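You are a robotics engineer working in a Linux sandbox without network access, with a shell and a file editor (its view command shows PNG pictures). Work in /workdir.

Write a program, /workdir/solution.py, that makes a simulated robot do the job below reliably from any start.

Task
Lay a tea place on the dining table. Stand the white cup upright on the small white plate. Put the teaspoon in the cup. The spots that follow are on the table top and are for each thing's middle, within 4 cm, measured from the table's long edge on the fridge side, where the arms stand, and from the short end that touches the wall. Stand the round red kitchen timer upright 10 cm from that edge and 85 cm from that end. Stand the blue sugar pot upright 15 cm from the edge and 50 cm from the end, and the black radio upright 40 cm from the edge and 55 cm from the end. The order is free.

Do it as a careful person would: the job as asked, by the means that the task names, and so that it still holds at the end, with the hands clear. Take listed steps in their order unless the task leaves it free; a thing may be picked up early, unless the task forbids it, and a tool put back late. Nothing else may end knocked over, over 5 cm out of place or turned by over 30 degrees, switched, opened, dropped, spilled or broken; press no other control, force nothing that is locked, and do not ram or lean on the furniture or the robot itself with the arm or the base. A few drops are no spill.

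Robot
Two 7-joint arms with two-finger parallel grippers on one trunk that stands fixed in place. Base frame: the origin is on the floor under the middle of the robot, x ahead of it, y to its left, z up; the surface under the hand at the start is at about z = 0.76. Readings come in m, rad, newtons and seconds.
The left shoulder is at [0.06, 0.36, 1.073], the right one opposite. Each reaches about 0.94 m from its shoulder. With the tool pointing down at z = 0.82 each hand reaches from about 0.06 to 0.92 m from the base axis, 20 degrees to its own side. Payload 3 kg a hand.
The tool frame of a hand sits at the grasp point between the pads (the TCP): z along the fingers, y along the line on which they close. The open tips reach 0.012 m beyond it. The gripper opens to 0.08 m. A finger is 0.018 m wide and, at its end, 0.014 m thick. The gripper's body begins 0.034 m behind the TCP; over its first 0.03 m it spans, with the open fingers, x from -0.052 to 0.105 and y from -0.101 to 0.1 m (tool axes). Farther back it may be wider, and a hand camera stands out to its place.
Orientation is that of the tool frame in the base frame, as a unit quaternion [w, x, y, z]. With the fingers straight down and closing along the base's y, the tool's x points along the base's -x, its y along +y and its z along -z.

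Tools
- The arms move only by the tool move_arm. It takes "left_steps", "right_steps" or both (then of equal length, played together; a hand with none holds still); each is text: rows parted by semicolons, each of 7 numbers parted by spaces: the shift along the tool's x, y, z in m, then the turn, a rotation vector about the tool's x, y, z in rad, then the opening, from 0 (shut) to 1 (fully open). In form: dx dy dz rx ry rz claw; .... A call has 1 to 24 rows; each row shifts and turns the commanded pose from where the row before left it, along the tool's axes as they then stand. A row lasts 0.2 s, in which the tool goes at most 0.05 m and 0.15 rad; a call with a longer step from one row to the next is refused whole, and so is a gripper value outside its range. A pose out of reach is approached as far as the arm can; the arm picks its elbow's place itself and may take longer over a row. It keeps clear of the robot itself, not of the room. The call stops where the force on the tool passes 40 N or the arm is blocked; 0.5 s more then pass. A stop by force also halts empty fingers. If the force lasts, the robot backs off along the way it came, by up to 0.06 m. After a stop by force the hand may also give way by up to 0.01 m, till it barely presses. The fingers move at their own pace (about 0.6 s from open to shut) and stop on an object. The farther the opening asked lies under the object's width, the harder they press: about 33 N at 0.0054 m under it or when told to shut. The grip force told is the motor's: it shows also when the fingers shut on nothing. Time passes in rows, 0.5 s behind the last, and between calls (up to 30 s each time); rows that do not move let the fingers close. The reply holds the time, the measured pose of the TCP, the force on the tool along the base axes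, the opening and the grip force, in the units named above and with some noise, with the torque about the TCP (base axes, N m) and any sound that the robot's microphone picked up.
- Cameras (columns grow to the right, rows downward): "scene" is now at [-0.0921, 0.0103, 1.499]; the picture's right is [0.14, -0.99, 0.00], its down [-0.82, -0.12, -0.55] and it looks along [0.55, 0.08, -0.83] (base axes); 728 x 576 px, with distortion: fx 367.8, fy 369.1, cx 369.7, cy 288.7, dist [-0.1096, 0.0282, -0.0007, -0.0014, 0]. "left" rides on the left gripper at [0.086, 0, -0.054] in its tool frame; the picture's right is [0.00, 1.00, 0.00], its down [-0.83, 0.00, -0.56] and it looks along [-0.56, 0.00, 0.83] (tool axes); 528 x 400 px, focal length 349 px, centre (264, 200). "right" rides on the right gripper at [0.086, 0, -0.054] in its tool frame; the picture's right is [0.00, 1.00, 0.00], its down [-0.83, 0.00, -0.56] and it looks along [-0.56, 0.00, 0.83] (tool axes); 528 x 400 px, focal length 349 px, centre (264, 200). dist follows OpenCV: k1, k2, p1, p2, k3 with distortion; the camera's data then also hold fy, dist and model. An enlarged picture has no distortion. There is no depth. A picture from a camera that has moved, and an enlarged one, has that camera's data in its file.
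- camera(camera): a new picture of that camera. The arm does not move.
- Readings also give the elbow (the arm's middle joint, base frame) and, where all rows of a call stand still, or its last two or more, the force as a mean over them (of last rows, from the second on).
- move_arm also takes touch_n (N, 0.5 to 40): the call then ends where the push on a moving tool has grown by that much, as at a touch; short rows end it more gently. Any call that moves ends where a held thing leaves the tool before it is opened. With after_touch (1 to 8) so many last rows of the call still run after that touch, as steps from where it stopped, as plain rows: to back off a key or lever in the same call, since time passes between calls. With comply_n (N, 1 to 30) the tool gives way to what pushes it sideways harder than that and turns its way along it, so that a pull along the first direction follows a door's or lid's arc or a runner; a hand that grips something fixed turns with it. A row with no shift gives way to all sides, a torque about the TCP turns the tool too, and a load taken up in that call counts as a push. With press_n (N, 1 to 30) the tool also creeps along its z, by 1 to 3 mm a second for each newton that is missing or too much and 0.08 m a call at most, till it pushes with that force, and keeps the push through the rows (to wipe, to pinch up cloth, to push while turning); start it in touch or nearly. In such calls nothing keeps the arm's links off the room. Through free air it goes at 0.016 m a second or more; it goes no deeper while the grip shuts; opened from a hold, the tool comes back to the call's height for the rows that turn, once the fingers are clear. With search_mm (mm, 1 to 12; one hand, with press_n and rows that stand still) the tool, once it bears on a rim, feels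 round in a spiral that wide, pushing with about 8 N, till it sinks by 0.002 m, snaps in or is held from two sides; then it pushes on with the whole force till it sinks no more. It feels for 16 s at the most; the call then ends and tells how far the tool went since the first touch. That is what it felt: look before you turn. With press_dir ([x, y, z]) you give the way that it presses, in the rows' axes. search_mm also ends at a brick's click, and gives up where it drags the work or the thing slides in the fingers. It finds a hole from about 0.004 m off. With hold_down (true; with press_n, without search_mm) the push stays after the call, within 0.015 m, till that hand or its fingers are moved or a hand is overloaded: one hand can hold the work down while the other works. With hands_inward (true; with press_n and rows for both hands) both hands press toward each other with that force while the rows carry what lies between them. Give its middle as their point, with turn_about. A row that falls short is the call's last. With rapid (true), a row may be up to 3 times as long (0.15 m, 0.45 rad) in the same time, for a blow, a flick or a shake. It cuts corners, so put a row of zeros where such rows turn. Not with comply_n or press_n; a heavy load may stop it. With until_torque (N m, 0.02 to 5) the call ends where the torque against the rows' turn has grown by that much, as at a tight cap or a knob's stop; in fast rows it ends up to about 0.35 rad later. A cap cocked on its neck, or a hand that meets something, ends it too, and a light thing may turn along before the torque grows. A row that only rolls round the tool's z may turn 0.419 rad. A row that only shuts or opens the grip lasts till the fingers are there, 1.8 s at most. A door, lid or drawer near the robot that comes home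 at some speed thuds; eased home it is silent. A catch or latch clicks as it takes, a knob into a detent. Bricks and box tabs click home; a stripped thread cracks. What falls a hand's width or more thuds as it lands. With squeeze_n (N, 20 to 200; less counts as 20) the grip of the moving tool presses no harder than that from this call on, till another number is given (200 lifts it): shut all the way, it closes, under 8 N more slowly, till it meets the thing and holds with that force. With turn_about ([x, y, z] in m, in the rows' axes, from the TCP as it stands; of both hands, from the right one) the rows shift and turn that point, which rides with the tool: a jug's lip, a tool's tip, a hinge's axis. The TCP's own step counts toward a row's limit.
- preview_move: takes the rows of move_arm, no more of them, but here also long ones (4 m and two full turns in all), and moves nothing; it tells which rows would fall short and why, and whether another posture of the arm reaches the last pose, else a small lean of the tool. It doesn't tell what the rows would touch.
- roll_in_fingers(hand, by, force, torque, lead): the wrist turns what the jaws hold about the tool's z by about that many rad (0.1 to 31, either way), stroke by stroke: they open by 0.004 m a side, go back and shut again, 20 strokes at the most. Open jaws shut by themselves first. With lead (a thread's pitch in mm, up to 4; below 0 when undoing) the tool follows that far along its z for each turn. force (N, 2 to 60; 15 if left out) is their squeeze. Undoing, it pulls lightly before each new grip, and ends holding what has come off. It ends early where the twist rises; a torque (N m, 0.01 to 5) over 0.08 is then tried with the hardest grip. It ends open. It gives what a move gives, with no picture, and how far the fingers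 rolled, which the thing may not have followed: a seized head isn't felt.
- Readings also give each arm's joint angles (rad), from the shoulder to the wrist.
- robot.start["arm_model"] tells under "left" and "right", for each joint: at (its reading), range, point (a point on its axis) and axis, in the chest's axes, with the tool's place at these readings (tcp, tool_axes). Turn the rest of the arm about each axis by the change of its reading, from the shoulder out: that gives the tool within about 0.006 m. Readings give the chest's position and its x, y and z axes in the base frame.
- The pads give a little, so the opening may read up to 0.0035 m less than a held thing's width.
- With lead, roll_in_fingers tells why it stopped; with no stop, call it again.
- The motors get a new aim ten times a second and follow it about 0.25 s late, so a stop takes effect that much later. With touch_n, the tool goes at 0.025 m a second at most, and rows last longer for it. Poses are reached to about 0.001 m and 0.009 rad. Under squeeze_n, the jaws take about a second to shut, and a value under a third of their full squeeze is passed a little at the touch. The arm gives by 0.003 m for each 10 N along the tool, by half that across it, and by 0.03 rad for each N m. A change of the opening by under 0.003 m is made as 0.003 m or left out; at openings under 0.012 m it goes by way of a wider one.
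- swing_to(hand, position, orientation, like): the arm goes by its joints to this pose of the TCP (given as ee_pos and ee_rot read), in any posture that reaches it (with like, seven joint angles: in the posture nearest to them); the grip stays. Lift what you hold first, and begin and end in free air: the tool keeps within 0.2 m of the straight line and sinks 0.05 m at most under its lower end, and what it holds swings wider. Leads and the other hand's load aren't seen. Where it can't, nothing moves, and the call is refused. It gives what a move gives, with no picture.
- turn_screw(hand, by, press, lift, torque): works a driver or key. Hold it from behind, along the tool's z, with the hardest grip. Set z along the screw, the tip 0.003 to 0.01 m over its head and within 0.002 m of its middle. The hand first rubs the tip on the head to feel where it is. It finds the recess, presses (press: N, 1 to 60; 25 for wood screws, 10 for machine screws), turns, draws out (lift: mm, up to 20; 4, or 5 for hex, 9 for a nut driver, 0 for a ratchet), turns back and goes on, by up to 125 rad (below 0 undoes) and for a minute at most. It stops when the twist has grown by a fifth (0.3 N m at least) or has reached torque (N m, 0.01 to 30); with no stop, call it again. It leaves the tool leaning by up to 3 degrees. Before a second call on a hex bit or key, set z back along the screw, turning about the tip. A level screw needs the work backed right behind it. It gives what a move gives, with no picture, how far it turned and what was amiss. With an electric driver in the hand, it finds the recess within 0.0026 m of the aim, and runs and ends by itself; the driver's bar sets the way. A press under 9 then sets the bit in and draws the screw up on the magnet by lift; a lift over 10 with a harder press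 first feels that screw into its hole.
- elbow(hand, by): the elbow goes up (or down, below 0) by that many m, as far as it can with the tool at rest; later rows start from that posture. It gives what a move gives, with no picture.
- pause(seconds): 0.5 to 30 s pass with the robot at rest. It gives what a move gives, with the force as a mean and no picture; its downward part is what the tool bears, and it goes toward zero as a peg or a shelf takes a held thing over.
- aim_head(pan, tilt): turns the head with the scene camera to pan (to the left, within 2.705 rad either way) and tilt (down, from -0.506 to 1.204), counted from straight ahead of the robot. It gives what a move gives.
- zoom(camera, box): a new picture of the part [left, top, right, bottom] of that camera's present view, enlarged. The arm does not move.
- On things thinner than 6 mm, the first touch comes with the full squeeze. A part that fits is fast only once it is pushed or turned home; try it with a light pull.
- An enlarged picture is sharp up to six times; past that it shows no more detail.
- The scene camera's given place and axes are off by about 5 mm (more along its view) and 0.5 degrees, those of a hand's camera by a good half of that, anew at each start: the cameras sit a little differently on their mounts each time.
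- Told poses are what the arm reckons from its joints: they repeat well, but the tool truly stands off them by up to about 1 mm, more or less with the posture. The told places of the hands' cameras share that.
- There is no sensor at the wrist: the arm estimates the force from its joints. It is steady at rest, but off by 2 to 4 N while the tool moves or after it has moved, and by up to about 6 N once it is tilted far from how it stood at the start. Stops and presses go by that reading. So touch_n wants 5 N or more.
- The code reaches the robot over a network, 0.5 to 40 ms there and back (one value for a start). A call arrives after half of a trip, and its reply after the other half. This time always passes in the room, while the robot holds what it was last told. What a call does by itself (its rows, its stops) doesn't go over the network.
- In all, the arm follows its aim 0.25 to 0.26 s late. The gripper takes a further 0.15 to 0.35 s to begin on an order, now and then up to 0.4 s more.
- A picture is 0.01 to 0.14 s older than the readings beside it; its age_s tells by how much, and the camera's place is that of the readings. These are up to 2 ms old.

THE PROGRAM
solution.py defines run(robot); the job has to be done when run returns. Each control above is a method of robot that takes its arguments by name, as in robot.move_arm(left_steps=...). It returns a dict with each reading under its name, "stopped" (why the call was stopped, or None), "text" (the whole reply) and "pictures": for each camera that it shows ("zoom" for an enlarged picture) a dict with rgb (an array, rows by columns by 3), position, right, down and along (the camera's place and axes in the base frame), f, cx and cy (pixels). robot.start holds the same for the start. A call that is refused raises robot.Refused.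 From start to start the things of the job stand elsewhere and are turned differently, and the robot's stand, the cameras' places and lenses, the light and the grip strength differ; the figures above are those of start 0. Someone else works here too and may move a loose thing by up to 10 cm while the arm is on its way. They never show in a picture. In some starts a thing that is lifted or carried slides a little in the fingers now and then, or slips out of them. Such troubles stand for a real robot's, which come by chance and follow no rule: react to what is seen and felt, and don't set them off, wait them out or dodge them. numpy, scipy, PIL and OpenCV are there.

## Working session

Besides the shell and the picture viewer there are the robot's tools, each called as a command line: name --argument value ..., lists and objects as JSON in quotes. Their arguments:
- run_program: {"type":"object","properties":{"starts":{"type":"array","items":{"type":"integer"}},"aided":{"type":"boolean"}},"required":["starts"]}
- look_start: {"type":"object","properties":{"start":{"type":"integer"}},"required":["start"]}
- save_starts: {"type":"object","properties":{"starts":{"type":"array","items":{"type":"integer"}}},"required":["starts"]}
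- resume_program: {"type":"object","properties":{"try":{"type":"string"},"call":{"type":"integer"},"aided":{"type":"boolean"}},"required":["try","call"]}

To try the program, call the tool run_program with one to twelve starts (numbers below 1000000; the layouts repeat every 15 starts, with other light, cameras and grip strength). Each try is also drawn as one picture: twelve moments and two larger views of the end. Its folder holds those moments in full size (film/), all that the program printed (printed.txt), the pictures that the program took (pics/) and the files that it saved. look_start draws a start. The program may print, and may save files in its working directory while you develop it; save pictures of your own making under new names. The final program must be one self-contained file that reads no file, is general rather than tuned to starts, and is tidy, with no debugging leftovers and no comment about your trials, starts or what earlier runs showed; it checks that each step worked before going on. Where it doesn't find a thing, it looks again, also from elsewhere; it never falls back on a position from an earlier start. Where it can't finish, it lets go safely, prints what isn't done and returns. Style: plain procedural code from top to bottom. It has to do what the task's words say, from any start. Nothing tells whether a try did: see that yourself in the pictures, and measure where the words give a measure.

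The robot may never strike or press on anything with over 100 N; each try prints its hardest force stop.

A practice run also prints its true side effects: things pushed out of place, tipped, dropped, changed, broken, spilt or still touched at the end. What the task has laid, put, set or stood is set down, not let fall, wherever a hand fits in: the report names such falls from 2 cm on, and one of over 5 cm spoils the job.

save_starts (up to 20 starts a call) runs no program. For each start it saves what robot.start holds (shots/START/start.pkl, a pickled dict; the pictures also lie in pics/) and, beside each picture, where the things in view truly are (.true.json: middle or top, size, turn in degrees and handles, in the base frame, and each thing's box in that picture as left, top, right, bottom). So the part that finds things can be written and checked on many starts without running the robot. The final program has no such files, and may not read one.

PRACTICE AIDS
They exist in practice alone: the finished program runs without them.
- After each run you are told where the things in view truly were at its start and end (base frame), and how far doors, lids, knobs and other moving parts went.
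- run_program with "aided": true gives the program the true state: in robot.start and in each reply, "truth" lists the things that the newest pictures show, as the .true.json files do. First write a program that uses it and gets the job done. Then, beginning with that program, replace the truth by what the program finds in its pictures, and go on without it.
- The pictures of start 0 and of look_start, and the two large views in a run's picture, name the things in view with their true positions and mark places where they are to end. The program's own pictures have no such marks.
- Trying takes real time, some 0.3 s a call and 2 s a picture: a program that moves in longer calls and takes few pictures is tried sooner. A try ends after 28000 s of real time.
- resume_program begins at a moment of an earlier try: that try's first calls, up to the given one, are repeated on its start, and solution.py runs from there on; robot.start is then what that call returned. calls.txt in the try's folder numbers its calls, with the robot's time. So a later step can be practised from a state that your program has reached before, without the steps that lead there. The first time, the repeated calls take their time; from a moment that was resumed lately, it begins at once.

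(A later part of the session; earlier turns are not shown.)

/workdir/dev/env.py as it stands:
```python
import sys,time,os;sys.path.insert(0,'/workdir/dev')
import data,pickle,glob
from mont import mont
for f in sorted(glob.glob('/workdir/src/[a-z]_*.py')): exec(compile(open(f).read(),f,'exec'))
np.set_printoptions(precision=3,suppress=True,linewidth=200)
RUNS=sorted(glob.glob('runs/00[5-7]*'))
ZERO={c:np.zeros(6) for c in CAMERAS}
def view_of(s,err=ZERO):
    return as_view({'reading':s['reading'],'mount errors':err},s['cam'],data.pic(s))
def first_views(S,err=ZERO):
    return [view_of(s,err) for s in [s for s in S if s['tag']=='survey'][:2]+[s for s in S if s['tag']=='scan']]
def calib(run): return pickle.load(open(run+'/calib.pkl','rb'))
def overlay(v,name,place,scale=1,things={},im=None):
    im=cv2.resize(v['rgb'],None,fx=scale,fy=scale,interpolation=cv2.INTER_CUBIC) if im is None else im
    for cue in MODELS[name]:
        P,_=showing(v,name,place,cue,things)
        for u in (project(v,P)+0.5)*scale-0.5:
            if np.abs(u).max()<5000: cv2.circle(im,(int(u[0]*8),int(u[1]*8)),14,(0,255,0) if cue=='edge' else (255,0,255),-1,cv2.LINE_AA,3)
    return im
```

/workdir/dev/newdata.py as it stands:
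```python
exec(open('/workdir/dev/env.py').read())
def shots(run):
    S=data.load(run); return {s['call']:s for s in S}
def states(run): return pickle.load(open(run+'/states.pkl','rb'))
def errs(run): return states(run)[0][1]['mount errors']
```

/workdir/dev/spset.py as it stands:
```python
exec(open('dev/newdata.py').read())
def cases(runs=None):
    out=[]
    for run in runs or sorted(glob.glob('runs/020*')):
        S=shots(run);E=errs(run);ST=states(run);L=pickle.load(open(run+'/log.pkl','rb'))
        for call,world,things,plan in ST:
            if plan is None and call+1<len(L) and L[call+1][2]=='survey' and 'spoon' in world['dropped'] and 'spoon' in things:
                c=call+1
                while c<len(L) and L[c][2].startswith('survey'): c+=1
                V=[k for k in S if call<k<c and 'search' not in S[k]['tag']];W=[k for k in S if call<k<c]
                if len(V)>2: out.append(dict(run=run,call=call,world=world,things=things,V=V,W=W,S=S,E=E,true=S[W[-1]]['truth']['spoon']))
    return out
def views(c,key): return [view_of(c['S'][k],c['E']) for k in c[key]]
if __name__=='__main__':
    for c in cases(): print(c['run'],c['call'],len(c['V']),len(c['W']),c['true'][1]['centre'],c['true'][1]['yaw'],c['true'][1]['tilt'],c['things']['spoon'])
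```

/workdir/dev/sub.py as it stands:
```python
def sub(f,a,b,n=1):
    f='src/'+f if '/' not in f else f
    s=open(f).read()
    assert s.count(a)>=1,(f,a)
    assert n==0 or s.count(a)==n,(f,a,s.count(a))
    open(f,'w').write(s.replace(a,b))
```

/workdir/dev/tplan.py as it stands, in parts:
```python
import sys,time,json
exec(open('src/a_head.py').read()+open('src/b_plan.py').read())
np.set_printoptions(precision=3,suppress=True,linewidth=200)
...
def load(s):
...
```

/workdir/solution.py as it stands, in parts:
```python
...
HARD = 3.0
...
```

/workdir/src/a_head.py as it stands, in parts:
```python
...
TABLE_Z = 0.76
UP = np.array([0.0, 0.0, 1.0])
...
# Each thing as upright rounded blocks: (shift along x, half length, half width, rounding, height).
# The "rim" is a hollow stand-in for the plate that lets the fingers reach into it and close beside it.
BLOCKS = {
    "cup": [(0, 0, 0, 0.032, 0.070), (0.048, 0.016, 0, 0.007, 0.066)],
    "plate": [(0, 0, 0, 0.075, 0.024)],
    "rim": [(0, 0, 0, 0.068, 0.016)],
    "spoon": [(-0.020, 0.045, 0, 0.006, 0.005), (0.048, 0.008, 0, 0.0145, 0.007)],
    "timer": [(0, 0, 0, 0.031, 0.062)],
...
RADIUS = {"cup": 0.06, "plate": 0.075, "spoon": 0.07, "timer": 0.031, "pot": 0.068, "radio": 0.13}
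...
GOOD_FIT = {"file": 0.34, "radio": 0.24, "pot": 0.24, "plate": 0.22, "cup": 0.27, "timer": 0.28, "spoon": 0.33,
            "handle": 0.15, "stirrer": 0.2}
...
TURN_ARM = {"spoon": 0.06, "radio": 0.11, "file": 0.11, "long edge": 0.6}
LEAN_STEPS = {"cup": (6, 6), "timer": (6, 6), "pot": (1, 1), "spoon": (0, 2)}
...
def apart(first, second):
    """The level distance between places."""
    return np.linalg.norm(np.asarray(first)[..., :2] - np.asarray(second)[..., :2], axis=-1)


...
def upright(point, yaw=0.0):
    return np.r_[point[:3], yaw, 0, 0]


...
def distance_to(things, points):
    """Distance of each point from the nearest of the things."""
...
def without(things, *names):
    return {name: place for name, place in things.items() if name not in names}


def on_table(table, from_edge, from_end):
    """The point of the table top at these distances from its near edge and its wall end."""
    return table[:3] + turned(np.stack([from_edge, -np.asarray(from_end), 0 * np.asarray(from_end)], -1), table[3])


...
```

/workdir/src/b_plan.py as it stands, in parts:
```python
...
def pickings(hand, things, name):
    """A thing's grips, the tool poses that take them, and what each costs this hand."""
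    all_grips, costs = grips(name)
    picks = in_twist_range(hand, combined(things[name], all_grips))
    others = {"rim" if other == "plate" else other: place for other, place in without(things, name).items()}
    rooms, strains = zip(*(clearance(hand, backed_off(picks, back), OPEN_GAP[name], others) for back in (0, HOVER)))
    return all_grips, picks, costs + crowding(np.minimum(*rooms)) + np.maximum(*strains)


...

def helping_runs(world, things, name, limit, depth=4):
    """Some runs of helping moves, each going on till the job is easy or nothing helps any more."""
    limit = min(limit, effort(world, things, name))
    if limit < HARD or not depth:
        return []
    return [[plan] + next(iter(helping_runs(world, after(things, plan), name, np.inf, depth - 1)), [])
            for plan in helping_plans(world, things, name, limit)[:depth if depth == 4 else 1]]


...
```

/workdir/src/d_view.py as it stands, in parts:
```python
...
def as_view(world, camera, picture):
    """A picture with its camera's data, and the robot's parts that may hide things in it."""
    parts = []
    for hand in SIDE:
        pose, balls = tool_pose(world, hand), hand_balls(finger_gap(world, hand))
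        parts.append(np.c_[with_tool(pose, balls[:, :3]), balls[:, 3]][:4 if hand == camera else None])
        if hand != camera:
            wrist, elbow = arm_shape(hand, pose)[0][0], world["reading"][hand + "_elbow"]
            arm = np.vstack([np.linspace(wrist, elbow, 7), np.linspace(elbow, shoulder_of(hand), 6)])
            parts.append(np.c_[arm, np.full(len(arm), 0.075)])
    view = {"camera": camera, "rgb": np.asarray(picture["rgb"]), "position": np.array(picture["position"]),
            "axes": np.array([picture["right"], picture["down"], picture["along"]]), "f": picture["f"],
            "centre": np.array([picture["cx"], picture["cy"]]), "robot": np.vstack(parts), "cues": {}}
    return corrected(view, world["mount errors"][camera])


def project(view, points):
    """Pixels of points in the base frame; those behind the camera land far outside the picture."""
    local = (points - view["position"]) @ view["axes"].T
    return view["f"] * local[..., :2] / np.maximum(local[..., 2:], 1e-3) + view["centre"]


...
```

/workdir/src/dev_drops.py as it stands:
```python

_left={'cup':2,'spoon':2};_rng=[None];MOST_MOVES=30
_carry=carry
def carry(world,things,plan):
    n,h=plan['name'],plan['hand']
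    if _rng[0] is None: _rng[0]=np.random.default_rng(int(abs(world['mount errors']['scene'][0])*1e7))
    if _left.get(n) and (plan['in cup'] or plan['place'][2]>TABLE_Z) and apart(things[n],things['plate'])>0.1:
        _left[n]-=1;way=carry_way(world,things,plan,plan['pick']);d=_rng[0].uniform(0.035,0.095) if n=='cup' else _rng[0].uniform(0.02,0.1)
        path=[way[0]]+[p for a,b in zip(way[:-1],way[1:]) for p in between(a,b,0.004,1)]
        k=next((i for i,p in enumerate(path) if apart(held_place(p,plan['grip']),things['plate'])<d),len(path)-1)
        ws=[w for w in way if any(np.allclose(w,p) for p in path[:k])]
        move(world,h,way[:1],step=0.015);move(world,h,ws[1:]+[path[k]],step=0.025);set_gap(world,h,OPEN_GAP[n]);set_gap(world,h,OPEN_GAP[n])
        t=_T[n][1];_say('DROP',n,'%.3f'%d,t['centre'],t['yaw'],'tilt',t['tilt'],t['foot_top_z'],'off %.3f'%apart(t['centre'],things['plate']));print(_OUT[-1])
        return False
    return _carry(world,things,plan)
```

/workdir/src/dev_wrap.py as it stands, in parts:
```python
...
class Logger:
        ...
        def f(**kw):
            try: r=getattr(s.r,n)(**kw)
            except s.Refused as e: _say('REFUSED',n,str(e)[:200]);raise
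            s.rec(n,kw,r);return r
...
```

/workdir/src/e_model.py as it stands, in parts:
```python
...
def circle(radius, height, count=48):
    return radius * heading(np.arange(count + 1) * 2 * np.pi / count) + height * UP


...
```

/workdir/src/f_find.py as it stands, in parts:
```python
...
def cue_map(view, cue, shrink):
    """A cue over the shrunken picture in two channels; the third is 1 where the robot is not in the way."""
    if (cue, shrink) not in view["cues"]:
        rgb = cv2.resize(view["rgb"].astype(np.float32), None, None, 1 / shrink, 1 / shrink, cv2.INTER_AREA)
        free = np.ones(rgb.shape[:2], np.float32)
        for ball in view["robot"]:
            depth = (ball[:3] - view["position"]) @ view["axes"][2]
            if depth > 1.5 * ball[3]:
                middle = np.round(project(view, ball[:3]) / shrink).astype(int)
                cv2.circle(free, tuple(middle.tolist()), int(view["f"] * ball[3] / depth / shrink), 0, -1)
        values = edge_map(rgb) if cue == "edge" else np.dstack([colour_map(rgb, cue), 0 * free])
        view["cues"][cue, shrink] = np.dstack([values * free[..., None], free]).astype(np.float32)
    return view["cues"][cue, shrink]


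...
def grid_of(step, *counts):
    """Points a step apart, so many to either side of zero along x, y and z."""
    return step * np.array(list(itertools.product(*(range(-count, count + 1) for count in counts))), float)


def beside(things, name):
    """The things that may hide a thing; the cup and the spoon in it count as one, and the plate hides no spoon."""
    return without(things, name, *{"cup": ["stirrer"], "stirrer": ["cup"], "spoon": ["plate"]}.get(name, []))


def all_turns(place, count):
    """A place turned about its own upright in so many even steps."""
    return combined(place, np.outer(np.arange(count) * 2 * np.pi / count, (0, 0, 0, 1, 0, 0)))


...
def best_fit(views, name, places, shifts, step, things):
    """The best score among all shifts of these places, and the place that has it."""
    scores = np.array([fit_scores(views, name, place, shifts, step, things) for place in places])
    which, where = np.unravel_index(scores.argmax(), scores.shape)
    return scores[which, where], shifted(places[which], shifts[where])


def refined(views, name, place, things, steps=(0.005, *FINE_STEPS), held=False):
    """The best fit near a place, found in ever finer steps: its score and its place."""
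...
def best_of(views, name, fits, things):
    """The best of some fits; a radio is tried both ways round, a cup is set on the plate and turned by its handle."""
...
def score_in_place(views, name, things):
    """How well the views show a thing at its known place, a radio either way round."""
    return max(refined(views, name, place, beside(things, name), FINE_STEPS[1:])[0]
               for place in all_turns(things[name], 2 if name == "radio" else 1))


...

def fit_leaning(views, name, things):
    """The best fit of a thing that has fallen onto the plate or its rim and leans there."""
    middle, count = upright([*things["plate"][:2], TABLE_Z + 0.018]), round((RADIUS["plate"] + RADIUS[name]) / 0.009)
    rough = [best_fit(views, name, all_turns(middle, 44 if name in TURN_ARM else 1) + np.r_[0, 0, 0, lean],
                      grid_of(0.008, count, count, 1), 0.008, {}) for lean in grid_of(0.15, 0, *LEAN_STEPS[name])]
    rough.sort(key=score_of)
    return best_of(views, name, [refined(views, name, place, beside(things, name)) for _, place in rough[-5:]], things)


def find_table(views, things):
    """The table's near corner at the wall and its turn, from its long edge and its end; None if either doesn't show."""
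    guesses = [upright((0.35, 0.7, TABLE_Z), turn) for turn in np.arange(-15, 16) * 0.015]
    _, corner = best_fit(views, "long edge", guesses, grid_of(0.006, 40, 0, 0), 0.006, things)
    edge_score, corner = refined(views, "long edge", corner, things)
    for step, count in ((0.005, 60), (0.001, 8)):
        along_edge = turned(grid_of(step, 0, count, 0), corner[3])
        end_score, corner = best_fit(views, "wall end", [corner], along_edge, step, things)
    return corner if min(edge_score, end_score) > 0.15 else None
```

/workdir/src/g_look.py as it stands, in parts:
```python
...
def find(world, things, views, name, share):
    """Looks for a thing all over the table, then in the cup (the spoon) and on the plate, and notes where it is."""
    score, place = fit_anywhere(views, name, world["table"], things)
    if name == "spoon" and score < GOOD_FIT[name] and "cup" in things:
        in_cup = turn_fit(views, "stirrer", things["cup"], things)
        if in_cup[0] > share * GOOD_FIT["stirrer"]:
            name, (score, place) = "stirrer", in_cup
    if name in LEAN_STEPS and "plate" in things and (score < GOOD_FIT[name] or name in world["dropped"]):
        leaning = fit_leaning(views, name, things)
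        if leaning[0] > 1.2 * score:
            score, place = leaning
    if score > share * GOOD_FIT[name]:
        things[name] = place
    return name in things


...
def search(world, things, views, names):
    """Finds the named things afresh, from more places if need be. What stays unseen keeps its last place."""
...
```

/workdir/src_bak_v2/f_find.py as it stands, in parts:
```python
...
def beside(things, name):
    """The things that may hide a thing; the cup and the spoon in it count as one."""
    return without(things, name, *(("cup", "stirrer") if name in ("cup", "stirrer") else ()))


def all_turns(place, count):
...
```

```bash
cd /workdir; cat > dev/tsp4.py <<'E'
exec(open('dev/spset.py').read().split("if __name__")[0])
C=[c for c in cases() if (c['run'][-3:],c['call']) in [('105',195),('105',296),('110',130),('111',155),('111',300),('111',358)]]
def balls(things,kind):
    out=[]
    for name,place in things.items():
        if name=='plate' and kind=='ring': out+=[np.r_[place[:3]+p,0.009] for p in circle(0.068,0.018,48)]
        elif name in('cup','pot','timer'):
            r,h=BLOCKS[name][0][3:]
            out+=[np.r_[place[:3]+z*UP,r] for z in np.linspace(0.02,h,4)]
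    return np.array(out)
for c in C:
    V=views(c,'V');th=without(c['things'],'spoon');t=c['true'][1]
    rim={('rim' if k=='plate' else k):v for k,v in th.items()}
    for kind in('ring','cup'):
        M=[{**v,'cues':{},'robot':np.vstack([v['robot'],balls(th,kind)])} for v in V]
        t0=time.process_time()
        middle=upright([*th['plate'][:2],TABLE_Z+0.012]);shifts=grid_of(0.008,16,16,2)
        shifts=shifts[distance_to(without(th,'plate'),middle[:3]+shifts)>0]
        rough=sorted((best_fit(M,'spoon',turn+np.pad(grid_of(0.15,0,0,2),((0,0),(3,0))),shifts,0.008,{}) for turn in all_turns(middle,44)),key=score_of)[::-1]
        t1=time.process_time()
        fits=[refined(V,'spoon',p,rim) for _,p in rough[:12]]
        print(c['run'][-3:],c['call'],kind,'%.0f %.0f s'%(t1-t0,time.process_time()-t1),' '.join('%.2f/%.2f%s'%(r[0],f[0],'*' if apart(f[1],t['centre'])<0.008 else '') for r,f in zip(rough,fits)),flush=True)
E
python dev/tsp4.py
```

```text
105 195 ring 29 13 s 0.23/0.36* 0.21/0.19 0.21/0.22 0.21/0.22 0.20/0.20 0.20/0.25* 0.20/0.20 0.20/0.25* 0.19/0.36* 0.19/0.18 0.19/0.18 0.19/0.36*
105 195 cup 29 13 s 0.22/0.22 0.22/0.22 0.22/0.36* 0.20/0.23 0.20/0.19 0.20/0.18 0.20/0.25* 0.20/0.21 0.20/0.18 0.20/0.21 0.20/0.22 0.19/0.36*
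105 296 ring 30 13 s 0.22/0.35* 0.21/0.19 0.20/0.22 0.20/0.22 0.20/0.21 0.20/0.20 0.20/0.26* 0.20/0.19 0.19/0.24 0.19/0.18 0.19/0.20 0.19/0.17
105 296 cup 29 13 s 0.22/0.22 0.22/0.22 0.21/0.35* 0.20/0.19 0.20/0.22 0.20/0.17 0.20/0.22 0.20/0.22 0.19/0.20 0.19/0.17 0.19/0.20* 0.19/0.21
110 130 ring 31 11 s 0.36/0.40* 0.28/0.22 0.27/0.39* 0.27/0.33* 0.27/0.21 0.26/0.27 0.25/0.19 0.25/0.28 0.24/0.22 0.23/0.23 0.23/0.23 0.22/0.20
110 130 cup 29 10 s 0.32/0.40* 0.31/0.28 0.28/0.22 0.27/0.27 0.27/0.21 0.25/0.27 0.25/0.39* 0.24/0.28 0.24/0.40* 0.23/0.23 0.23/0.19 0.23/0.21
111 155 ring 27 9 s 0.35/0.37* 0.35/0.45* 0.29/0.45* 0.28/0.37* 0.26/0.26 0.25/0.20 0.24/0.28 0.24/0.21 0.24/0.28 0.23/0.24 0.21/0.21 0.21/0.26
111 155 cup 26 8 s 0.35/0.37* 0.35/0.45* 0.29/0.45* 0.28/0.37* 0.26/0.26 0.25/0.20 0.24/0.28 0.24/0.21 0.24/0.28 0.22/0.24 0.22/0.23 0.22/0.23
111 300 ring 28 10 s 0.30/0.37* 0.25/0.26 0.24/0.20 0.24/0.23 0.23/0.19 0.22/0.21 0.22/0.27 0.22/0.25 0.20/0.21 0.20/0.20 0.20/0.20 0.20/0.22
111 300 cup 29 10 s 0.24/0.23 0.23/0.19 0.23/0.27 0.22/0.22 0.22/0.21 0.22/0.21 0.21/0.21 0.21/0.18 0.20/0.21 0.20/0.20 0.20/0.20 0.20/0.20
111 358 ring 28 10 s 0.30/0.37* 0.24/0.27 0.23/0.20 0.23/0.22 0.23/0.18 0.22/0.21 0.22/0.29 0.21/0.24 0.20/0.21 0.20/0.20 0.19/0.19 0.19/0.22
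111 358 cup 29 10 s 0.23/0.22 0.23/0.18 0.22/0.31 0.22/0.21 0.22/0.24 0.21/0.21 0.20/0.19 0.20/0.17 0.20/0.20 0.20/0.21 0.20/0.21 0.20/0.17
```

```bash
cd /workdir; cat runs/0{16,17,19,20}*/out.txt | grep fit_anywhere | python -c "
import sys,re,collections
D=collections.defaultdict(list)
for l in sys.stdin:
    m=re.search(r'fit_anywhere (\w+) ([\d.]+) .*err (-?\d+) (-?\d+) mm',l)
    if m: D[m[1],abs(int(m[3]))+abs(int(m[4]))<20,'TILT' in l].append(float(m[2]))
for k in sorted(D): v=sorted(D[k]);print(k,len(v),v[:6],v[-4:])
"
```

```text
('cup', False, True) 1 [0.16] [0.16]
('cup', True, False) 42 [0.41, 0.42, 0.42, 0.44, 0.46, 0.47] [0.54, 0.54, 0.54, 0.55]
('cup', True, True) 3 [0.19, 0.22, 0.23] [0.19, 0.22, 0.23]
('file', True, False) 30 [0.39, 0.45, 0.46, 0.46, 0.47, 0.47] [0.54, 0.55, 0.55, 0.56]
('plate', True, False) 32 [0.39, 0.41, 0.42, 0.43, 0.43, 0.43] [0.54, 0.54, 0.54, 0.55]
('pot', True, False) 32 [0.38, 0.4, 0.4, 0.42, 0.42, 0.43] [0.51, 0.51, 0.51, 0.51]
('radio', True, False) 35 [0.25, 0.26, 0.29, 0.29, 0.3, 0.3] [0.43, 0.44, 0.44, 0.46]
('spoon', False, True) 65 [0.23, 0.23, 0.23, 0.24, 0.24, 0.24] [0.28, 0.28, 0.28, 0.29]
('spoon', True, False) 43 [0.45, 0.46, 0.47, 0.48, 0.49, 0.49] [0.6, 0.6, 0.61, 0.62]
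('spoon', True, True) 4 [0.33, 0.34, 0.35, 0.35] [0.33, 0.34, 0.35, 0.35]
('timer', True, False) 35 [0.36, 0.4, 0.41, 0.42, 0.43, 0.43] [0.5, 0.5, 0.51, 0.51]
```

```bash
cd /workdir; cp -r src src_bak_v3; python - <<'E'
exec(open('dev/sub.py').read())
sub('a_head.py','''def on_table(table''','''def with_rim(things):
    return {"rim" if name == "plate" else name: place for name, place in things.items()}


def on_table(table''')
sub('a_head.py','''# The "rim" is a hollow stand-in for the plate that lets the fingers reach into it and close beside it.''',
'''# The "rim" is a hollow stand-in for the plate: what lies in the plate is in sight and within the fingers' reach.''')
sub('b_plan.py','''    others = {"rim" if other == "plate" else other: place for other, place in without(things, name).items()}
''','''    others = with_rim(without(things, name))
''')
sub('d_view.py','"robot": np.vstack(parts)','"hiding balls": np.vstack(parts)')
sub('f_find.py','view["robot"]','view["hiding balls"]')
sub('f_find.py','the third is 1 where the robot is not in the way.','the third is 1 where nothing is in the way.')
sub('f_find.py','''    """The things that may hide a thing; the cup and the spoon in it count as one, and the plate hides no spoon."""
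    return without(things, name, *{"cup": ["stirrer"], "stirrer": ["cup"], "spoon": ["plate"]}.get(name, []))
''','''    """The things that may hide a thing; the cup and the spoon in it count as one."""
    others = without(things, name, {"cup": "stirrer", "stirrer": "cup"}.get(name))
    return with_rim(others) if name == "spoon" else others
''')
s=open('src/f_find.py').read()
a=s.index('def fit_leaning');b=s.index('def find_table')
s=s[:a]+'''def fit_leaning(views, name, things):
    """The best fit of a thing that has fallen onto the plate or against it; the rough search leaves out the rim."""
    rim = np.c_[things["plate"][:3] + circle(0.068, 0.018), np.full(49, 0.009)]
    masked = [{**view, "hiding balls": np.vstack([view["hiding balls"], rim]), "cues": {}} for view in views]
    grid = grid_of(0.008, 18, 18, 2) + 0.012 * UP
    shifts = grid[apart(grid, UP) < RADIUS["plate"] + RADIUS[name]]
    rough = [best_fit(masked, name, [place + np.r_[0, 0, 0, lean]], shifts, 0.008, {})
             for place in all_turns(things["plate"], 44 if name in TURN_ARM else 1)
             for lean in grid_of(0.15, 0, *LEAN_STEPS[name])]
    rough.sort(key=score_of)
    return best_of(views, name, [refined(views, name, place, beside(things, name)) for _, place in rough[-9:]], things)


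'''+s[b:]
open('src/f_find.py','w').write(s)
sub('g_look.py','''    """Looks for a thing all over the table, then in the cup (the spoon) and on the plate, and notes where it is."""
''','''    """Looks for a thing all over the table, then in the cup (the spoon) and on the plate, and notes where it is.

    A share of a good fit is enough, but not for the loose spoon: it has no colour to tell it from other edges.
    """
''')
sub('g_look.py','''    if score > share * GOOD_FIT[name]:
        things[name] = place''','''    if score > (1 if name == "spoon" else share) * GOOD_FIT[name]:
        things[name] = place''')
E
cat > dev/tsp5.py <<'E'
exec(open('dev/newdata.py').read())
def cases():
    for run in sorted(glob.glob('runs/020*')):
        S=shots(run);E=errs(run);ST=states(run);L=pickle.load(open(run+'/log.pkl','rb'))
        for call,world,things,plan in ST:
            for n in world['dropped']:
              if plan is None and call+1<len(L) and L[call+1][2]=='survey' and n in things and not(run[-3:]=='111' and call>400) and call not in(237,182,222,170):
                c=call+1
                while c<len(L) and L[c][2].startswith('survey'): c+=1
                V=[k for k in S if call<k<c and 'search' not in S[k]['tag']]
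                if len(V)>2: yield run,call,n,world,things,[view_of(S[k],E) for k in V],S[V[-1]]['truth'][n][1]
for run,call,n,world,things,V,t in cases():
    th=without(things,n);t0=time.process_time()
    r=find(world,th,V,n,1)
    print(run[-3:],call,n,r,th.get(n),'%.2f'%score_in_place(V,n,th) if r else '',t['centre'],t['yaw'],t['tilt'],'%.0fs'%(time.process_time()-t0),flush=True)
E
timeout 570 python dev/tsp5.py
```

```text
105 95 cup True [ 0.555 -0.187  0.768 -2.125  0.062  0.285] 0.50 [0.539, -0.209, 0.795] -121.0 16 45s
105 133 cup True [ 0.56  -0.153  0.77  -1.654  0.13   0.346] 0.50 [0.554, -0.182, 0.795] -93.0 22 40s
105 195 spoon True [ 0.704 -0.086  0.784  3.122  0.     0.102] 0.36 [0.704, -0.085, 0.786] 179.0 8 57s
105 296 spoon True [ 0.704 -0.086  0.784  3.122  0.     0.093] 0.35 [0.704, -0.085, 0.786] 179.0 8 49s
105 354 spoon False None  [0.704, -0.085, 0.786] 179.0 8 50s
108 44 cup True [ 0.399 -0.134  0.773 -1.043  0.288  0.521] 0.48 [0.412, -0.166, 0.794] -48.0 34 40s
108 132 spoon True [ 0.434  0.021  0.76  -0.815  0.     0.   ] 0.58 [0.434, 0.021, 0.764] -47.0 0 50s
110 68 cup True [ 0.457 -0.022  0.764 -0.209  0.012  0.002] 0.47 [0.474, -0.027, 0.799] -11.0 0 43s
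110 130 spoon True [ 0.543 -0.041  0.775  2.122  0.    -0.192] 0.40 [0.542, -0.042, 0.78] 121.0 163 49s
110 209 spoon True [ 0.543 -0.041  0.776  2.122  0.    -0.197] 0.38 [0.542, -0.042, 0.78] 121.0 163 50s
111 93 cup True [ 0.497 -0.032  0.775  2.403  0.116  0.478] 0.51 [0.474, -0.008, 0.798] 144.0 27 39s
111 155 spoon True [ 0.51   0.116  0.76  -0.472  0.     0.098] 0.45 [0.51, 0.115, 0.763] -27.0 178 50s
111 261 spoon True [ 0.51   0.116  0.758 -0.478  0.     0.062] 0.45 [0.51, 0.115, 0.763] -27.0 178 50s
111 300 spoon True [ 0.41   0.076  0.757 -0.254  0.     0.087] 0.37 [0.41, 0.075, 0.762] -14.0 177 49s
111 358 spoon True [ 0.41   0.076  0.757 -0.254  0.     0.087] 0.37 [0.41, 0.075, 0.762] -14.0 177 49s
111 400 spoon True [ 0.41   0.076  0.757 -0.254  0.     0.087] 0.37 [0.41, 0.075, 0.762] -14.0 177 50s
```

```bash
cd /workdir; diff -r src_bak_v3 src | head -90; ls /tmp/bash_jobs.$UID | tail -3; pgrep -af python
```

```text
diff -r src_bak_v3/a_head.py src/a_head.py
46c46
< # The "rim" is a hollow stand-in for the plate that lets the fingers reach into it and close beside it.
---
> # The "rim" is a hollow stand-in for the plate: what lies in the plate is in sight and within the fingers' reach.
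207a208,211
> 
> 
> def with_rim(things):
>     return {"rim" if name == "plate" else name: place for name, place in things.items()}
diff -r src_bak_v3/b_plan.py src/b_plan.py
56c56
<     others = {"rim" if other == "plate" else other: place for other, place in without(things, name).items()}
---
>     others = with_rim(without(things, name))
diff -r src_bak_v3/d_view.py src/d_view.py
23c23
<             "centre": np.array([picture["cx"], picture["cy"]]), "robot": np.vstack(parts), "cues": {}}
---
>             "centre": np.array([picture["cx"], picture["cy"]]), "hiding balls": np.vstack(parts), "cues": {}}
diff -r src_bak_v3/f_find.py src/f_find.py
38c38
<     """A cue over the shrunken picture in two channels; the third is 1 where the robot is not in the way."""
---
>     """A cue over the shrunken picture in two channels; the third is 1 where nothing is in the way."""
42c42
<         for ball in view["robot"]:
---
>         for ball in view["hiding balls"]:
91,92c91,93
<     """The things that may hide a thing; the cup and the spoon in it count as one, and the plate hides no spoon."""
<     return without(things, name, *{"cup": ["stirrer"], "stirrer": ["cup"], "spoon": ["plate"]}.get(name, []))
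---
>     """The things that may hide a thing; the cup and the spoon in it count as one."""
>     others = without(things, name, {"cup": "stirrer", "stirrer": "cup"}.get(name))
>     return with_rim(others) if name == "spoon" else others
176,179c177,184
<     """The best fit of a thing that has fallen onto the plate or its rim and leans there."""
<     middle, count = upright([*things["plate"][:2], TABLE_Z + 0.018]), round((RADIUS["plate"] + RADIUS[name]) / 0.009)
<     rough = [best_fit(views, name, all_turns(middle, 44 if name in TURN_ARM else 1) + np.r_[0, 0, 0, lean],
<                       grid_of(0.008, count, count, 1), 0.008, {}) for lean in grid_of(0.15, 0, *LEAN_STEPS[name])]
---
>     """The best fit of a thing that has fallen onto the plate or against it; the rough search leaves out the rim."""
>     rim = np.c_[things["plate"][:3] + circle(0.068, 0.018), np.full(49, 0.009)]
>     masked = [{**view, "hiding balls": np.vstack([view["hiding balls"], rim]), "cues": {}} for view in views]
>     grid = grid_of(0.008, 18, 18, 2) + 0.012 * UP
>     shifts = grid[apart(grid, UP) < RADIUS["plate"] + RADIUS[name]]
>     rough = [best_fit(masked, name, [place + np.r_[0, 0, 0, lean]], shifts, 0.008, {})
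>              for place in all_turns(things["plate"], 44 if name in TURN_ARM else 1)
>              for lean in grid_of(0.15, 0, *LEAN_STEPS[name])]
181c186
<     return best_of(views, name, [refined(views, name, place, beside(things, name)) for _, place in rough[-5:]], things)
---
>     return best_of(views, name, [refined(views, name, place, beside(things, name)) for _, place in rough[-9:]], things)
diff -r src_bak_v3/g_look.py src/g_look.py
19c19,22
<     """Looks for a thing all over the table, then in the cup (the spoon) and on the plate, and notes where it is."""
---
>     """Looks for a thing all over the table, then in the cup (the spoon) and on the plate, and notes where it is.
> 
>     A share of a good fit is enough, but not for the loose spoon: it has no colour to tell it from other edges.
>     """
29c32
<     if score > share * GOOD_FIT[name]:
---
>     if score > (1 if name == "spoon" else share) * GOOD_FIT[name]:
54e35acdd18a
6c462ad5adbe
78d76513e787
```

```bash
cd /workdir; cat > dev/tsp6.py <<'E'
exec(open('dev/spset.py').read().split("if __name__")[0])
for c in [c for c in cases(['runs/020_start105']) if c['call']==354]:
    th=without(c['things'],'spoon')
    for key in 'VW':
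        t0=time.process_time();print(key,fit_leaning(views(c,key),'spoon',th),c['true'][1]['centre'],'%.0fs'%(time.process_time()-t0),flush=True)
E
timeout 500 python dev/tsp6.py
```

```text
V (np.float64(0.3004837930202484), array([ 0.703, -0.084,  0.786,  3.092,  0.   ,  0.062])) [0.704, -0.085, 0.786] 34s
W (np.float64(0.3933088123744358), array([ 0.705, -0.086,  0.784,  3.128,  0.   ,  0.103])) [0.704, -0.085, 0.786] 70s
```

```bash
cd /workdir; python - <<'E'
exec(open('dev/sub.py').read())
sub('b_plan.py','def helping_runs(world, things, name, limit, depth=4):','def helping_runs(world, things, name, limit, count=4, length=4):')
sub('b_plan.py','if limit < HARD or not depth:','if limit < HARD or not length:')
sub('b_plan.py','name, np.inf, depth - 1)), [])','name, np.inf, 1, length - 1)), [])')
sub('b_plan.py','[:depth if depth == 4 else 1]]','[:count]]')
E
cat src/[a-h]_*.py src/dev_wrap.py src/dev_drops.py > solution.py; python -m py_compile solution.py && awk 'length>120' src/[a-h]_*.py | wc -l; sed -n 1,60p dev/tdrop.py
```

```text
0
import sys,time,json,os,pickle
SRC=os.environ.get('SRC','src')
src=open('dev/tplan.py').read().split("if __name__")[0].replace("'failed':[]","'failed':[],'unseen':[]").replace("'src/","'"+SRC+"/")
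exec(src)
def valid(world,th,n,p,gap):
    pts=p[:3]+turned(footprint(n),p[3]);m=table_measures(world['table'],pts)
    return distance_to(without(th,n),pts+0.002*UP).min()>gap and m.min()>0.01 and m[:,0].max()<0.74
def sim(world,th,out):
    for k in range(16):
        p=next_plan(world,th)
        if p is NO_PLAN: break
        yield th,p
        out.append('%s:%s%.1f'%(p['name'],p['hand'][0],p['cost']));th=after(th,p)
    out.append('| left %s'%(open_jobs(world,th),))
if sys.argv[1]=='base':
    base={}
    for s in range(15):
        T=time.time();world,th=load(s);out=[];base[s]=(world,list(sim(world,th,out)));print(s,' '.join(out),'%.0fs'%(time.time()-T),flush=True)
    if len(sys.argv)>2: pickle.dump(base,open('dev/base.pkl','wb'))
else:
    base=pickle.load(open('dev/base.pkl','rb'));kind=sys.argv[1]
    for seed in (range(int(sys.argv[2]),int(sys.argv[3])) if sys.argv[2]!='-' else map(int,sys.argv[3:])):
        rng=np.random.default_rng(seed);world,steps=base[seed%15]
        for _ in range(2000):
            th,plan=steps[rng.integers(len(steps))];n=plan['name']
            if kind=='spoon' and n!='spoon' or kind=='drop' and n=='spoon': continue
            p=th[n].copy()
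            if kind=='shove': p[:3]+=rng.uniform(0.04,0.10)*heading(np.array(rng.uniform(0,6.283)))
            else:
                f=rng.uniform();p[:2]+=f*(plan['place'][:2]-p[:2])+rng.normal(size=2)*(0.04 if n=='spoon' else 0.015);p[3]+=rng.normal()*(0.7 if n=='spoon' else 0.2)
            if valid(world,th,n,p,0.01 if kind=='shove' else 0.002): break
        T=time.time();out=[];list(sim(world,{**th,n:p},out));print(seed,seed%15,n,p,' '.join(out),'%.0fs'%(time.time()-T),flush=True)
```

run_program --starts '[111,105,112,116]' --aided true

```text
start 111: the program ran to its end; ended at 406 s after 185 calls; force stops 0; side effects: mug tipped; tea cup was let fall 3 cm into its place; picture: runs/021_start111/film.png
truly, at the start (base frame, m): tea cup middle [0.59, -0.349, 0.795], turned 135.0 degrees; dessert plate middle [0.489, 0.003, 0.772], turned -91.0 degrees; teaspoon middle [0.641, 0.382, 0.764], turned -118.0 degrees; kitchen timer middle [0.731, 0.401, 0.777], turned 0.0 degrees; dining table top [0.715, -0.205, 0.76], turned 90.0 degrees; sugar pot middle [0.432, 0.22, 0.803], turned -4.0 degrees; radio middle [0.774, -0.136, 0.856], turned 111.0 degrees; recipe file middle [0.5, 0.52, 0.915], turned 98.0 degrees; dial middle [0.731, 0.401, 0.808], turned to 0.0 degrees (shut 0.0, open 355.0); radio tuning knob middle [0.786, -0.026, 0.816], turned to 0.0 degrees (shut 0.0, open 270.0)
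truly, at the end (base frame, m): tea cup middle [0.494, 0.016, 0.794], turned 166.0 degrees; dessert plate middle [0.489, 0.005, 0.772], turned -91.0 degrees; teaspoon middle [0.641, 0.382, 0.764], turned -118.0 degrees; kitchen timer middle [0.435, -0.141, 0.777], turned 0.0 degrees; dining table top [0.715, -0.205, 0.76], turned 90.0 degrees; sugar pot middle [0.488, 0.209, 0.803], turned 6.0 degrees; radio middle [0.734, 0.158, 0.856], turned 128.0 degrees; recipe file middle [0.5, 0.52, 0.915], turned 98.0 degrees
truly, parts that move: dial turns from 0 (shut) to 355 (open) degrees: 0 at the start, 0 to 0 on the way, 0 at the end; radio tuning knob turns from 0 (shut) to 270 (open) degrees: 0 at the start, 0 to 0 on the way, 0 at the end; radio volume knob turns from 0 (shut) to 270 (open) degrees: 0 at the start, 0 to 0 on the way, 0 at the end
 158.8 DROP cup 0.072 [0.494, 0.016, 0.794] 166.0 tilt 74 [0.734, 0.853] off 0.013
The cup has slipped out of the fingers.
Not done: cup, spoon
moves 4 scans 5 moved 0 back 0 cpu 340

start 105: the program ran to its end; ended at 629 s after 295 calls; force stops 0; side effects: none; picture: runs/021_start105/film.png
truly, at the start (base frame, m): tea cup middle [0.451, -0.373, 0.795], turned 161.0 degrees; dessert plate middle [0.638, -0.139, 0.772], turned 91.0 degrees; teaspoon middle [0.56, 0.189, 0.764], turned 90.0 degrees; kitchen timer middle [0.661, 0.421, 0.777], turned 178.0 degrees; dining table top [0.715, -0.205, 0.76], turned 90.0 degrees; sugar pot middle [0.43, 0.25, 0.803], turned -169.0 degrees; radio middle [0.84, -0.289, 0.856], turned 121.0 degrees; dial middle [0.661, 0.421, 0.808], turned to 0.0 degrees (shut 0.0, open 355.0); recipe file middle [0.5, 0.52, 0.915], turned 98.0 degrees
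truly, at the end (base frame, m): tea cup middle [0.622, -0.136, 0.799], turned 160.0 degrees; dessert plate middle [0.637, -0.141, 0.772], turned 90.0 degrees; teaspoon middle [0.668, -0.077, 0.789], turned -142.0 degrees; kitchen timer middle [0.435, -0.137, 0.777], turned 148.0 degrees; dining table top [0.715, -0.205, 0.76], turned 90.0 degrees; sugar pot middle [0.489, 0.216, 0.803], turned -169.0 degrees; radio middle [0.734, 0.157, 0.856], turned 137.0 degrees; recipe file middle [0.5, 0.52, 0.915], turned 98.0 degrees
truly, parts that move: dial turns from 0 (shut) to 355 (open) degrees: 0 at the start, 0 to 0 on the way, 0 at the end; radio tuning knob turns from 0 (shut) to 270 (open) degrees: 0 at the start, 0 to 0 on the way, 0 at the end; radio volume knob turns from 0 (shut) to 270 (open) degrees: 0 at the start, 0 to 0 on the way, 0 at the end
 118.8 DROP cup 0.065 [0.588, -0.182, 0.819] 160.0 tilt 8 [0.779, 0.859] off 0.066
The cup has slid in the fingers or has no clear way; putting it back.
 153.7 DROP cup 0.062 [0.589, -0.181, 0.817] 160.0 tilt 9 [0.776, 0.858] off 0.064
The cup has slid in the fingers or has no clear way; putting it back.
 223.2 DROP spoon 0.033 [0.687, -0.107, 0.787] 179.0 tilt 93 [0.761, 0.813] off 0.060
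The spoon has slipped out of the fingers.
Not done: spoon
moves 7 scans 7 moved 0 back 2 cpu 528

start 112: the program ran to its end; ended at 865 s after 363 calls; force stops 0; side effects: mug tipped; tea cup was let fall 5 cm into its place; picture: runs/021_start112/film.png
truly, at the start (base frame, m): tea cup middle [0.462, -0.327, 0.795], turned 118.0 degrees; dessert plate middle [0.556, 0.016, 0.772], turned 91.0 degrees; teaspoon middle [0.625, 0.314, 0.764], turned 40.0 degrees; kitchen timer middle [0.771, 0.426, 0.777], turned 65.0 degrees; dining table top [0.715, -0.205, 0.76], turned 90.0 degrees; sugar pot middle [0.434, 0.266, 0.803], turned -152.0 degrees; radio middle [0.803, -0.089, 0.856], turned 108.0 degrees; recipe file middle [0.5, 0.52, 0.915], turned 98.0 degrees; dial middle [0.771, 0.426, 0.808], turned to 0.0 degrees (shut 0.0, open 355.0); radio tuning knob middle [0.821, 0.021, 0.816], turned to 0.0 degrees (shut 0.0, open 270.0)
truly, at the end (base frame, m): tea cup middle [0.561, 0.03, 0.794], turned 167.0 degrees; dessert plate middle [0.555, 0.017, 0.772], turned 92.0 degrees; teaspoon middle [0.625, 0.314, 0.764], turned 40.0 degrees; kitchen timer middle [0.434, -0.139, 0.777], turned 63.0 degrees; dining table top [0.715, -0.205, 0.76], turned 90.0 degrees; sugar pot middle [0.485, 0.21, 0.803], turned -144.0 degrees; radio middle [0.731, 0.158, 0.856], turned 123.0 degrees; recipe file middle [0.5, 0.52, 0.915], turned 98.0 degrees
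truly, parts that move: dial turns from 0 (shut) to 355 (open) degrees: 0 at the start, 0 to 0.1 on the way, 0 at the end; radio tuning knob turns from 0 (shut) to 270 (open) degrees: 0 at the start, 0 to 0 on the way, 0 at the end; radio volume knob turns from 0 (shut) to 270 (open) degrees: 0 at the start, 0 to 0 on the way, 0 at the end
Things are not as planned at the timer; looking again.
 170.6 DROP cup 0.067 [0.561, 0.03, 0.794] 167.0 tilt 74 [0.735, 0.854] off 0.016
The cup has slipped out of the fingers.
Not done: cup, spoon
moves 7 scans 12 moved 0 back 0 cpu 703

start 116: the program ran to its end; ended at 668 s after 324 calls; force stops 0; side effects: none; picture: runs/021_start116/film.png
truly, at the start (base frame, m): tea cup middle [0.506, -0.279, 0.795], turned 151.0 degrees; dessert plate middle [0.544, -0.04, 0.772], turned -101.0 degrees; teaspoon middle [0.398, 0.086, 0.764], turned -101.0 degrees; kitchen timer middle [0.58, 0.359, 0.777], turned 65.0 degrees; dining table top [0.715, -0.255, 0.76], turned 90.0 degrees; sugar pot middle [0.431, 0.28, 0.803], turned 110.0 degrees; radio middle [0.892, -0.248, 0.856], turned 178.0 degrees; recipe file middle [0.5, 0.47, 0.915], turned 98.0 degrees; dial middle [0.58, 0.359, 0.808], turned to 0.0 degrees (shut 0.0, open 355.0); radio tuning knob middle [0.795, -0.193, 0.816], turned to 0.0 degrees (shut 0.0, open 270.0); radio volume knob middle [0.841, -0.194, 0.816], turned to 0.0 degrees (shut 0.0, open 270.0)
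truly, at the end (base frame, m): tea cup middle [0.53, -0.029, 0.8], turned 139.0 degrees; dessert plate middle [0.544, -0.04, 0.772], turned -101.0 degrees; teaspoon middle [0.529, -0.052, 0.824], turned 36.0 degrees; kitchen timer middle [0.437, -0.19, 0.777], turned -69.0 degrees; dining table top [0.715, -0.255, 0.76], turned 90.0 degrees; sugar pot middle [0.486, 0.165, 0.803], turned 102.0 degrees; radio middle [0.738, 0.113, 0.856], turned -151.0 degrees; recipe file middle [0.5, 0.47, 0.915], turned 98.0 degrees
truly, parts that move: dial turns from 0 (shut) to 355 (open) degrees: 0 at the start, 0 to 0.1 on the way, 0.1 at the end; radio tuning knob turns from 0 (shut) to 270 (open) degrees: 0 at the start, 0 to 0 on the way, 0 at the end; radio volume knob turns from 0 (shut) to 270 (open) degrees: 0 at the start, 0 to 0 on the way, 0 at the end
  83.5 DROP cup 0.060 [0.523, -0.086, 0.817] 147.0 tilt 6 [0.776, 0.857] off 0.050
The cup has slid in the fingers or has no clear way; putting it back.
 162.7 DROP cup 0.054 [0.518, -0.285, 0.795] 140.0 tilt 0 [0.76, 0.83] off 0.246
The cup has slipped out of the fingers.
 288.9 DROP spoon 0.041 [0.499, 0.068, 0.763] -11.0 tilt 178 [0.756, 0.769] off 0.117
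The spoon has slipped out of the fingers.
 382.5 DROP spoon 0.099 [0.465, 0.031, 0.763] 19.0 tilt 178 [0.756, 0.769] off 0.106
The spoon has slipped out of the fingers.
The tea place is laid.
moves 9 scans 6 moved 0 back 1 cpu 374
```

```bash
cd /workdir; awk '/DROP spoon/{p=1} p' runs/021_start105/out.txt | grep -E "DROP|fit_anywhere|fit_leaning|turn_fit|search|survey|PLAN|FAILED" | cut -c1-190; echo; for s in 111 112; do awk '/DROP cup/{p=1} p' runs/021_start$s/out.txt | grep -E "DROP|fit_anywhere|fit_leaning|search|PLAN|FAILED" | cut -c1-170 | head -14; echo; done
```

```text
 223.2 DROP spoon 0.033 [0.687, -0.107, 0.787] 179.0 tilt 93 [0.761, 0.813] off 0.060
 262.4     fit_anywhere spoon 0.28 [ 0.721 -0.816  0.76   1.434  0.     0.   ] err 34 -709 mm -97 deg TILT 93 (17s)
 262.4     turn_fit stirrer 0.00 [ 0.638 -0.145  0.764 -2.933  0.    -0.   ] 
 262.4     fit_leaning spoon 0.20 [ 0.7   -0.097  0.787  2.856  0.     0.305] [0.687, -0.107, 0.787] (22s)
 323.9     fit_anywhere spoon 0.26 [ 0.823 -0.371  0.76  -1.043  0.    -0.   ] err 136 -264 mm 121 deg TILT 93 (40s)
 323.9     turn_fit stirrer 0.00 [ 0.638 -0.145  0.766 -2.863  0.    -0.   ] 
 323.9     fit_leaning spoon 0.21 [ 0.699 -0.098  0.786  2.817  0.     0.268] [0.687, -0.107, 0.787] (54s)
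 323.9   search ['spoon'] unseen ['spoon'] (134s)
 323.9 survey open ('pot', 'radio', 'spoon') (137s)
 323.9 choose PLAN pot right cost 0.01 pick [ 0.374  0.283  0.824  1.047  0.    -0.   ] put [ 0.43   0.245  0.824  1.047  0.    -0.   ] rise 0.025 
 412.9     fit_anywhere spoon 0.28 [ 0.721 -0.806  0.76   1.426  0.     0.   ] err 34 -699 mm -97 deg TILT 93 (17s)
 412.9     turn_fit stirrer 0.01 [ 0.638 -0.145  0.764 -2.933  0.    -0.   ] 
 412.9     fit_leaning spoon 0.19 [ 0.757 -0.101  0.773  0.03   0.     0.413] [0.687, -0.107, 0.787] (24s)
 474.6     fit_anywhere spoon 0.25 [ 0.723 -0.806  0.76   1.428  0.     0.   ] err 36 -699 mm -97 deg TILT 93 (34s)
 474.6     turn_fit stirrer 0.00 [ 0.638 -0.145  0.766 -2.933  0.    -0.   ] 
 474.6     fit_leaning spoon 0.20 [ 0.715 -0.105  0.786  2.846  0.     0.352] [0.687, -0.107, 0.787] (48s)
 474.6   search ['spoon'] unseen ['spoon'] (124s)
 474.6 survey open ('radio', 'spoon') (126s)
 474.6 choose PLAN radio right cost 1.36 pick [ 0.84  -0.289  0.948 -1.022  0.45  -0.   ] put [ 0.736  0.162  0.948 -0.761  0.45  -0.   ] rise 0.025 
 568.5     fit_anywhere spoon 0.28 [ 0.721 -0.812  0.76   1.424  0.     0.   ] err 53 -735 mm -136 deg TILT 89 (12s)
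 568.5     turn_fit stirrer 0.01 [ 0.638 -0.145  0.764 -2.933  0.    -0.   ] 
 568.5     fit_leaning spoon 0.23 [ 0.656 -0.071  0.786 -2.814  0.     0.238] [0.668, -0.077, 0.789] (20s)
 628.5     fit_anywhere spoon 0.26 [ 0.723 -0.813  0.76   1.418  0.     0.   ] err 55 -736 mm -137 deg TILT 89 (31s)
 628.5     turn_fit stirrer 0.00 [ 0.638 -0.145  0.766 -2.793  0.    -0.   ] 
 628.5     fit_leaning spoon 0.23 [ 0.658 -0.069  0.786 -2.814  0.     0.248] [0.668, -0.077, 0.789] (45s)
 628.5   search ['spoon'] unseen ['spoon'] (109s)
 628.5 survey open ('spoon',) (111s)
 628.5 choose NO PLAN 

 158.8 DROP cup 0.072 [0.494, 0.016, 0.794] 166.0 tilt 74 [0.734, 0.853] off 0.013
 199.9     fit_anywhere cup 0.16 [ 0.953 -0.676  0.76  -0.     0.    -0.   ] err 441 -687 mm -166 deg TILT 74 
 199.9     fit_leaning cup 0.23 [0.474 0.025 0.785 0.    0.438 0.786] [0.494, 0.016, 0.794] (27s)
 256.6     fit_anywhere cup 0.14 [ 0.954 -0.676  0.76  -0.     0.    -0.   ] err 441 -687 mm -166 deg TILT 74 (4s)
 256.6     fit_leaning cup 0.19 [0.479 0.014 0.768 0.    0.2   0.526] [0.494, 0.016, 0.794] (60s)
 256.6   search ['cup'] unseen ['cup'] (94s)
 256.6 choose PLAN radio right cost 1.12 pick [ 0.768 -0.136  0.948  1.965 -0.45  -0.   ] put [ 0.736  0.159  0.948  2.226 -0.45  -0.   ] rise 0.025 (6s)
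 347.7     fit_anywhere cup 0.16 [ 0.953 -0.676  0.76  -0.     0.    -0.   ] err 441 -687 mm -166 deg TILT 74 
 347.7     fit_leaning cup 0.24 [0.474 0.025 0.786 0.    0.438 0.786] [0.494, 0.016, 0.794] (26s)
 405.7     fit_anywhere cup 0.14 [ 0.953 -0.676  0.76  -0.     0.    -0.   ] err 441 -687 mm -166 deg TILT 74 (4s)
 405.7     fit_leaning cup 0.19 [0.483 0.018 0.768 0.    0.362 0.636] [0.494, 0.016, 0.794] (52s)
 405.7   search ['cup'] unseen ['cup'] (84s)
 405.7 choose NO PLAN (6s)

 170.6 DROP cup 0.067 [0.561, 0.03, 0.794] 167.0 tilt 74 [0.735, 0.854] off 0.016
 212.8     fit_anywhere cup 0.16 [ 0.958 -0.683  0.76  -0.     0.    -0.   ] err 378 -708 mm -167 deg TILT 74 
 212.8     fit_leaning cup 0.23 [0.54  0.037 0.789 0.    0.412 0.75 ] [0.561, 0.03, 0.794] (26s)
 270.9     fit_anywhere cup 0.15 [ 0.957 -0.681  0.76  -0.     0.    -0.   ] err 377 -706 mm -167 deg TILT 74 (4s)
 270.9     fit_leaning cup 0.18 [0.548 0.026 0.768 0.    0.164 0.488] [0.561, 0.03, 0.794] (59s)
 270.9   search ['cup'] unseen ['cup'] (92s)
 270.9 choose PLAN pot right cost 0.03 pick [ 0.377  0.298  0.824  1.047  0.    -0.   ] put [ 0.428  0.243  0.824  1.047  0.    -0.   ] rise 0.025 (6s)
 364.3     fit_anywhere cup 0.16 [ 0.957 -0.681  0.76  -0.     0.    -0.   ] err 377 -706 mm -167 deg TILT 74 
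 364.3     fit_leaning cup 0.23 [0.539 0.036 0.788 0.    0.4   0.75 ] [0.561, 0.03, 0.794] (27s)
 421.9     fit_anywhere cup 0.16 [ 0.957 -0.68   0.76  -0.     0.    -0.   ] err 377 -706 mm -167 deg TILT 74 (4s)
 421.9     fit_leaning cup 0.45 [ 0.575 -0.009  0.792  1.978  1.037  0.993] [0.561, 0.03, 0.794] (46s)
 421.9   search ['cup'] unseen [] (80s)
 421.9 choose PLAN pot left cost 2.25 pick [ 0.488  0.146  0.824  0.     0.    -0.   ] put [ 0.705  0.396  0.824 -0.     0.    -0.   ] rise 0.025 (42s)
 509.4     fit_anywhere cup 0.16 [ 0.957 -0.68   0.76  -0.     0.    -0.   ] err 377 -706 mm -167 deg TILT 74 
```

```bash
cd /workdir; python - <<'E'
exec(open('dev/newdata.py').read())
ims=[]
for s,n in(('105','spoon'),('111','cup'),('112','cup')):
    run='runs/021_start'+s;S=shots(run);E=errs(run);k=0
    for c in sorted(S)[::-1][:16]:
        v=view_of(S[c],E);p=np.array(S[c]['truth'][n][1]['centre']);u=project(v,p)
        if k<4 and (u>70).all() and (u<np.array(v['rgb'].shape[1::-1])-70).all():
            ims.append(cv2.resize(cv2.getRectSubPix(v['rgb'],(170,170),tuple(u.tolist())),(280,280),interpolation=cv2.INTER_CUBIC));k+=1
    ims+=[0*ims[0]]*(4-k)
    print(S[max(S)]['truth'][n][1])
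cv2.imwrite('dev/sheet.png',np.vstack([np.hstack(ims[i:i+4]) for i in range(0,len(ims),4)])[...,::-1])
E
```

```text
{'name': 'teaspoon', 'centre': [0.668, -0.077, 0.789], 'size': [0.141, 0.029, 0.007], 'yaw': -142.0, 'tilt': 89, 'foot_top_z': [0.76, 0.818]}
{'name': 'tea cup', 'centre': [0.494, 0.016, 0.794], 'size': [0.103, 0.064, 0.07], 'yaw': 166.0, 'tilt': 74, 'foot_top_z': [0.734, 0.853], 'handles': [[0.456, 0.03, 0.776]]}
{'name': 'tea cup', 'centre': [0.561, 0.03, 0.794], 'size': [0.103, 0.064, 0.07], 'yaw': 167.0, 'tilt': 74, 'foot_top_z': [0.735, 0.854], 'handles': [[0.523, 0.043, 0.777]]}
```

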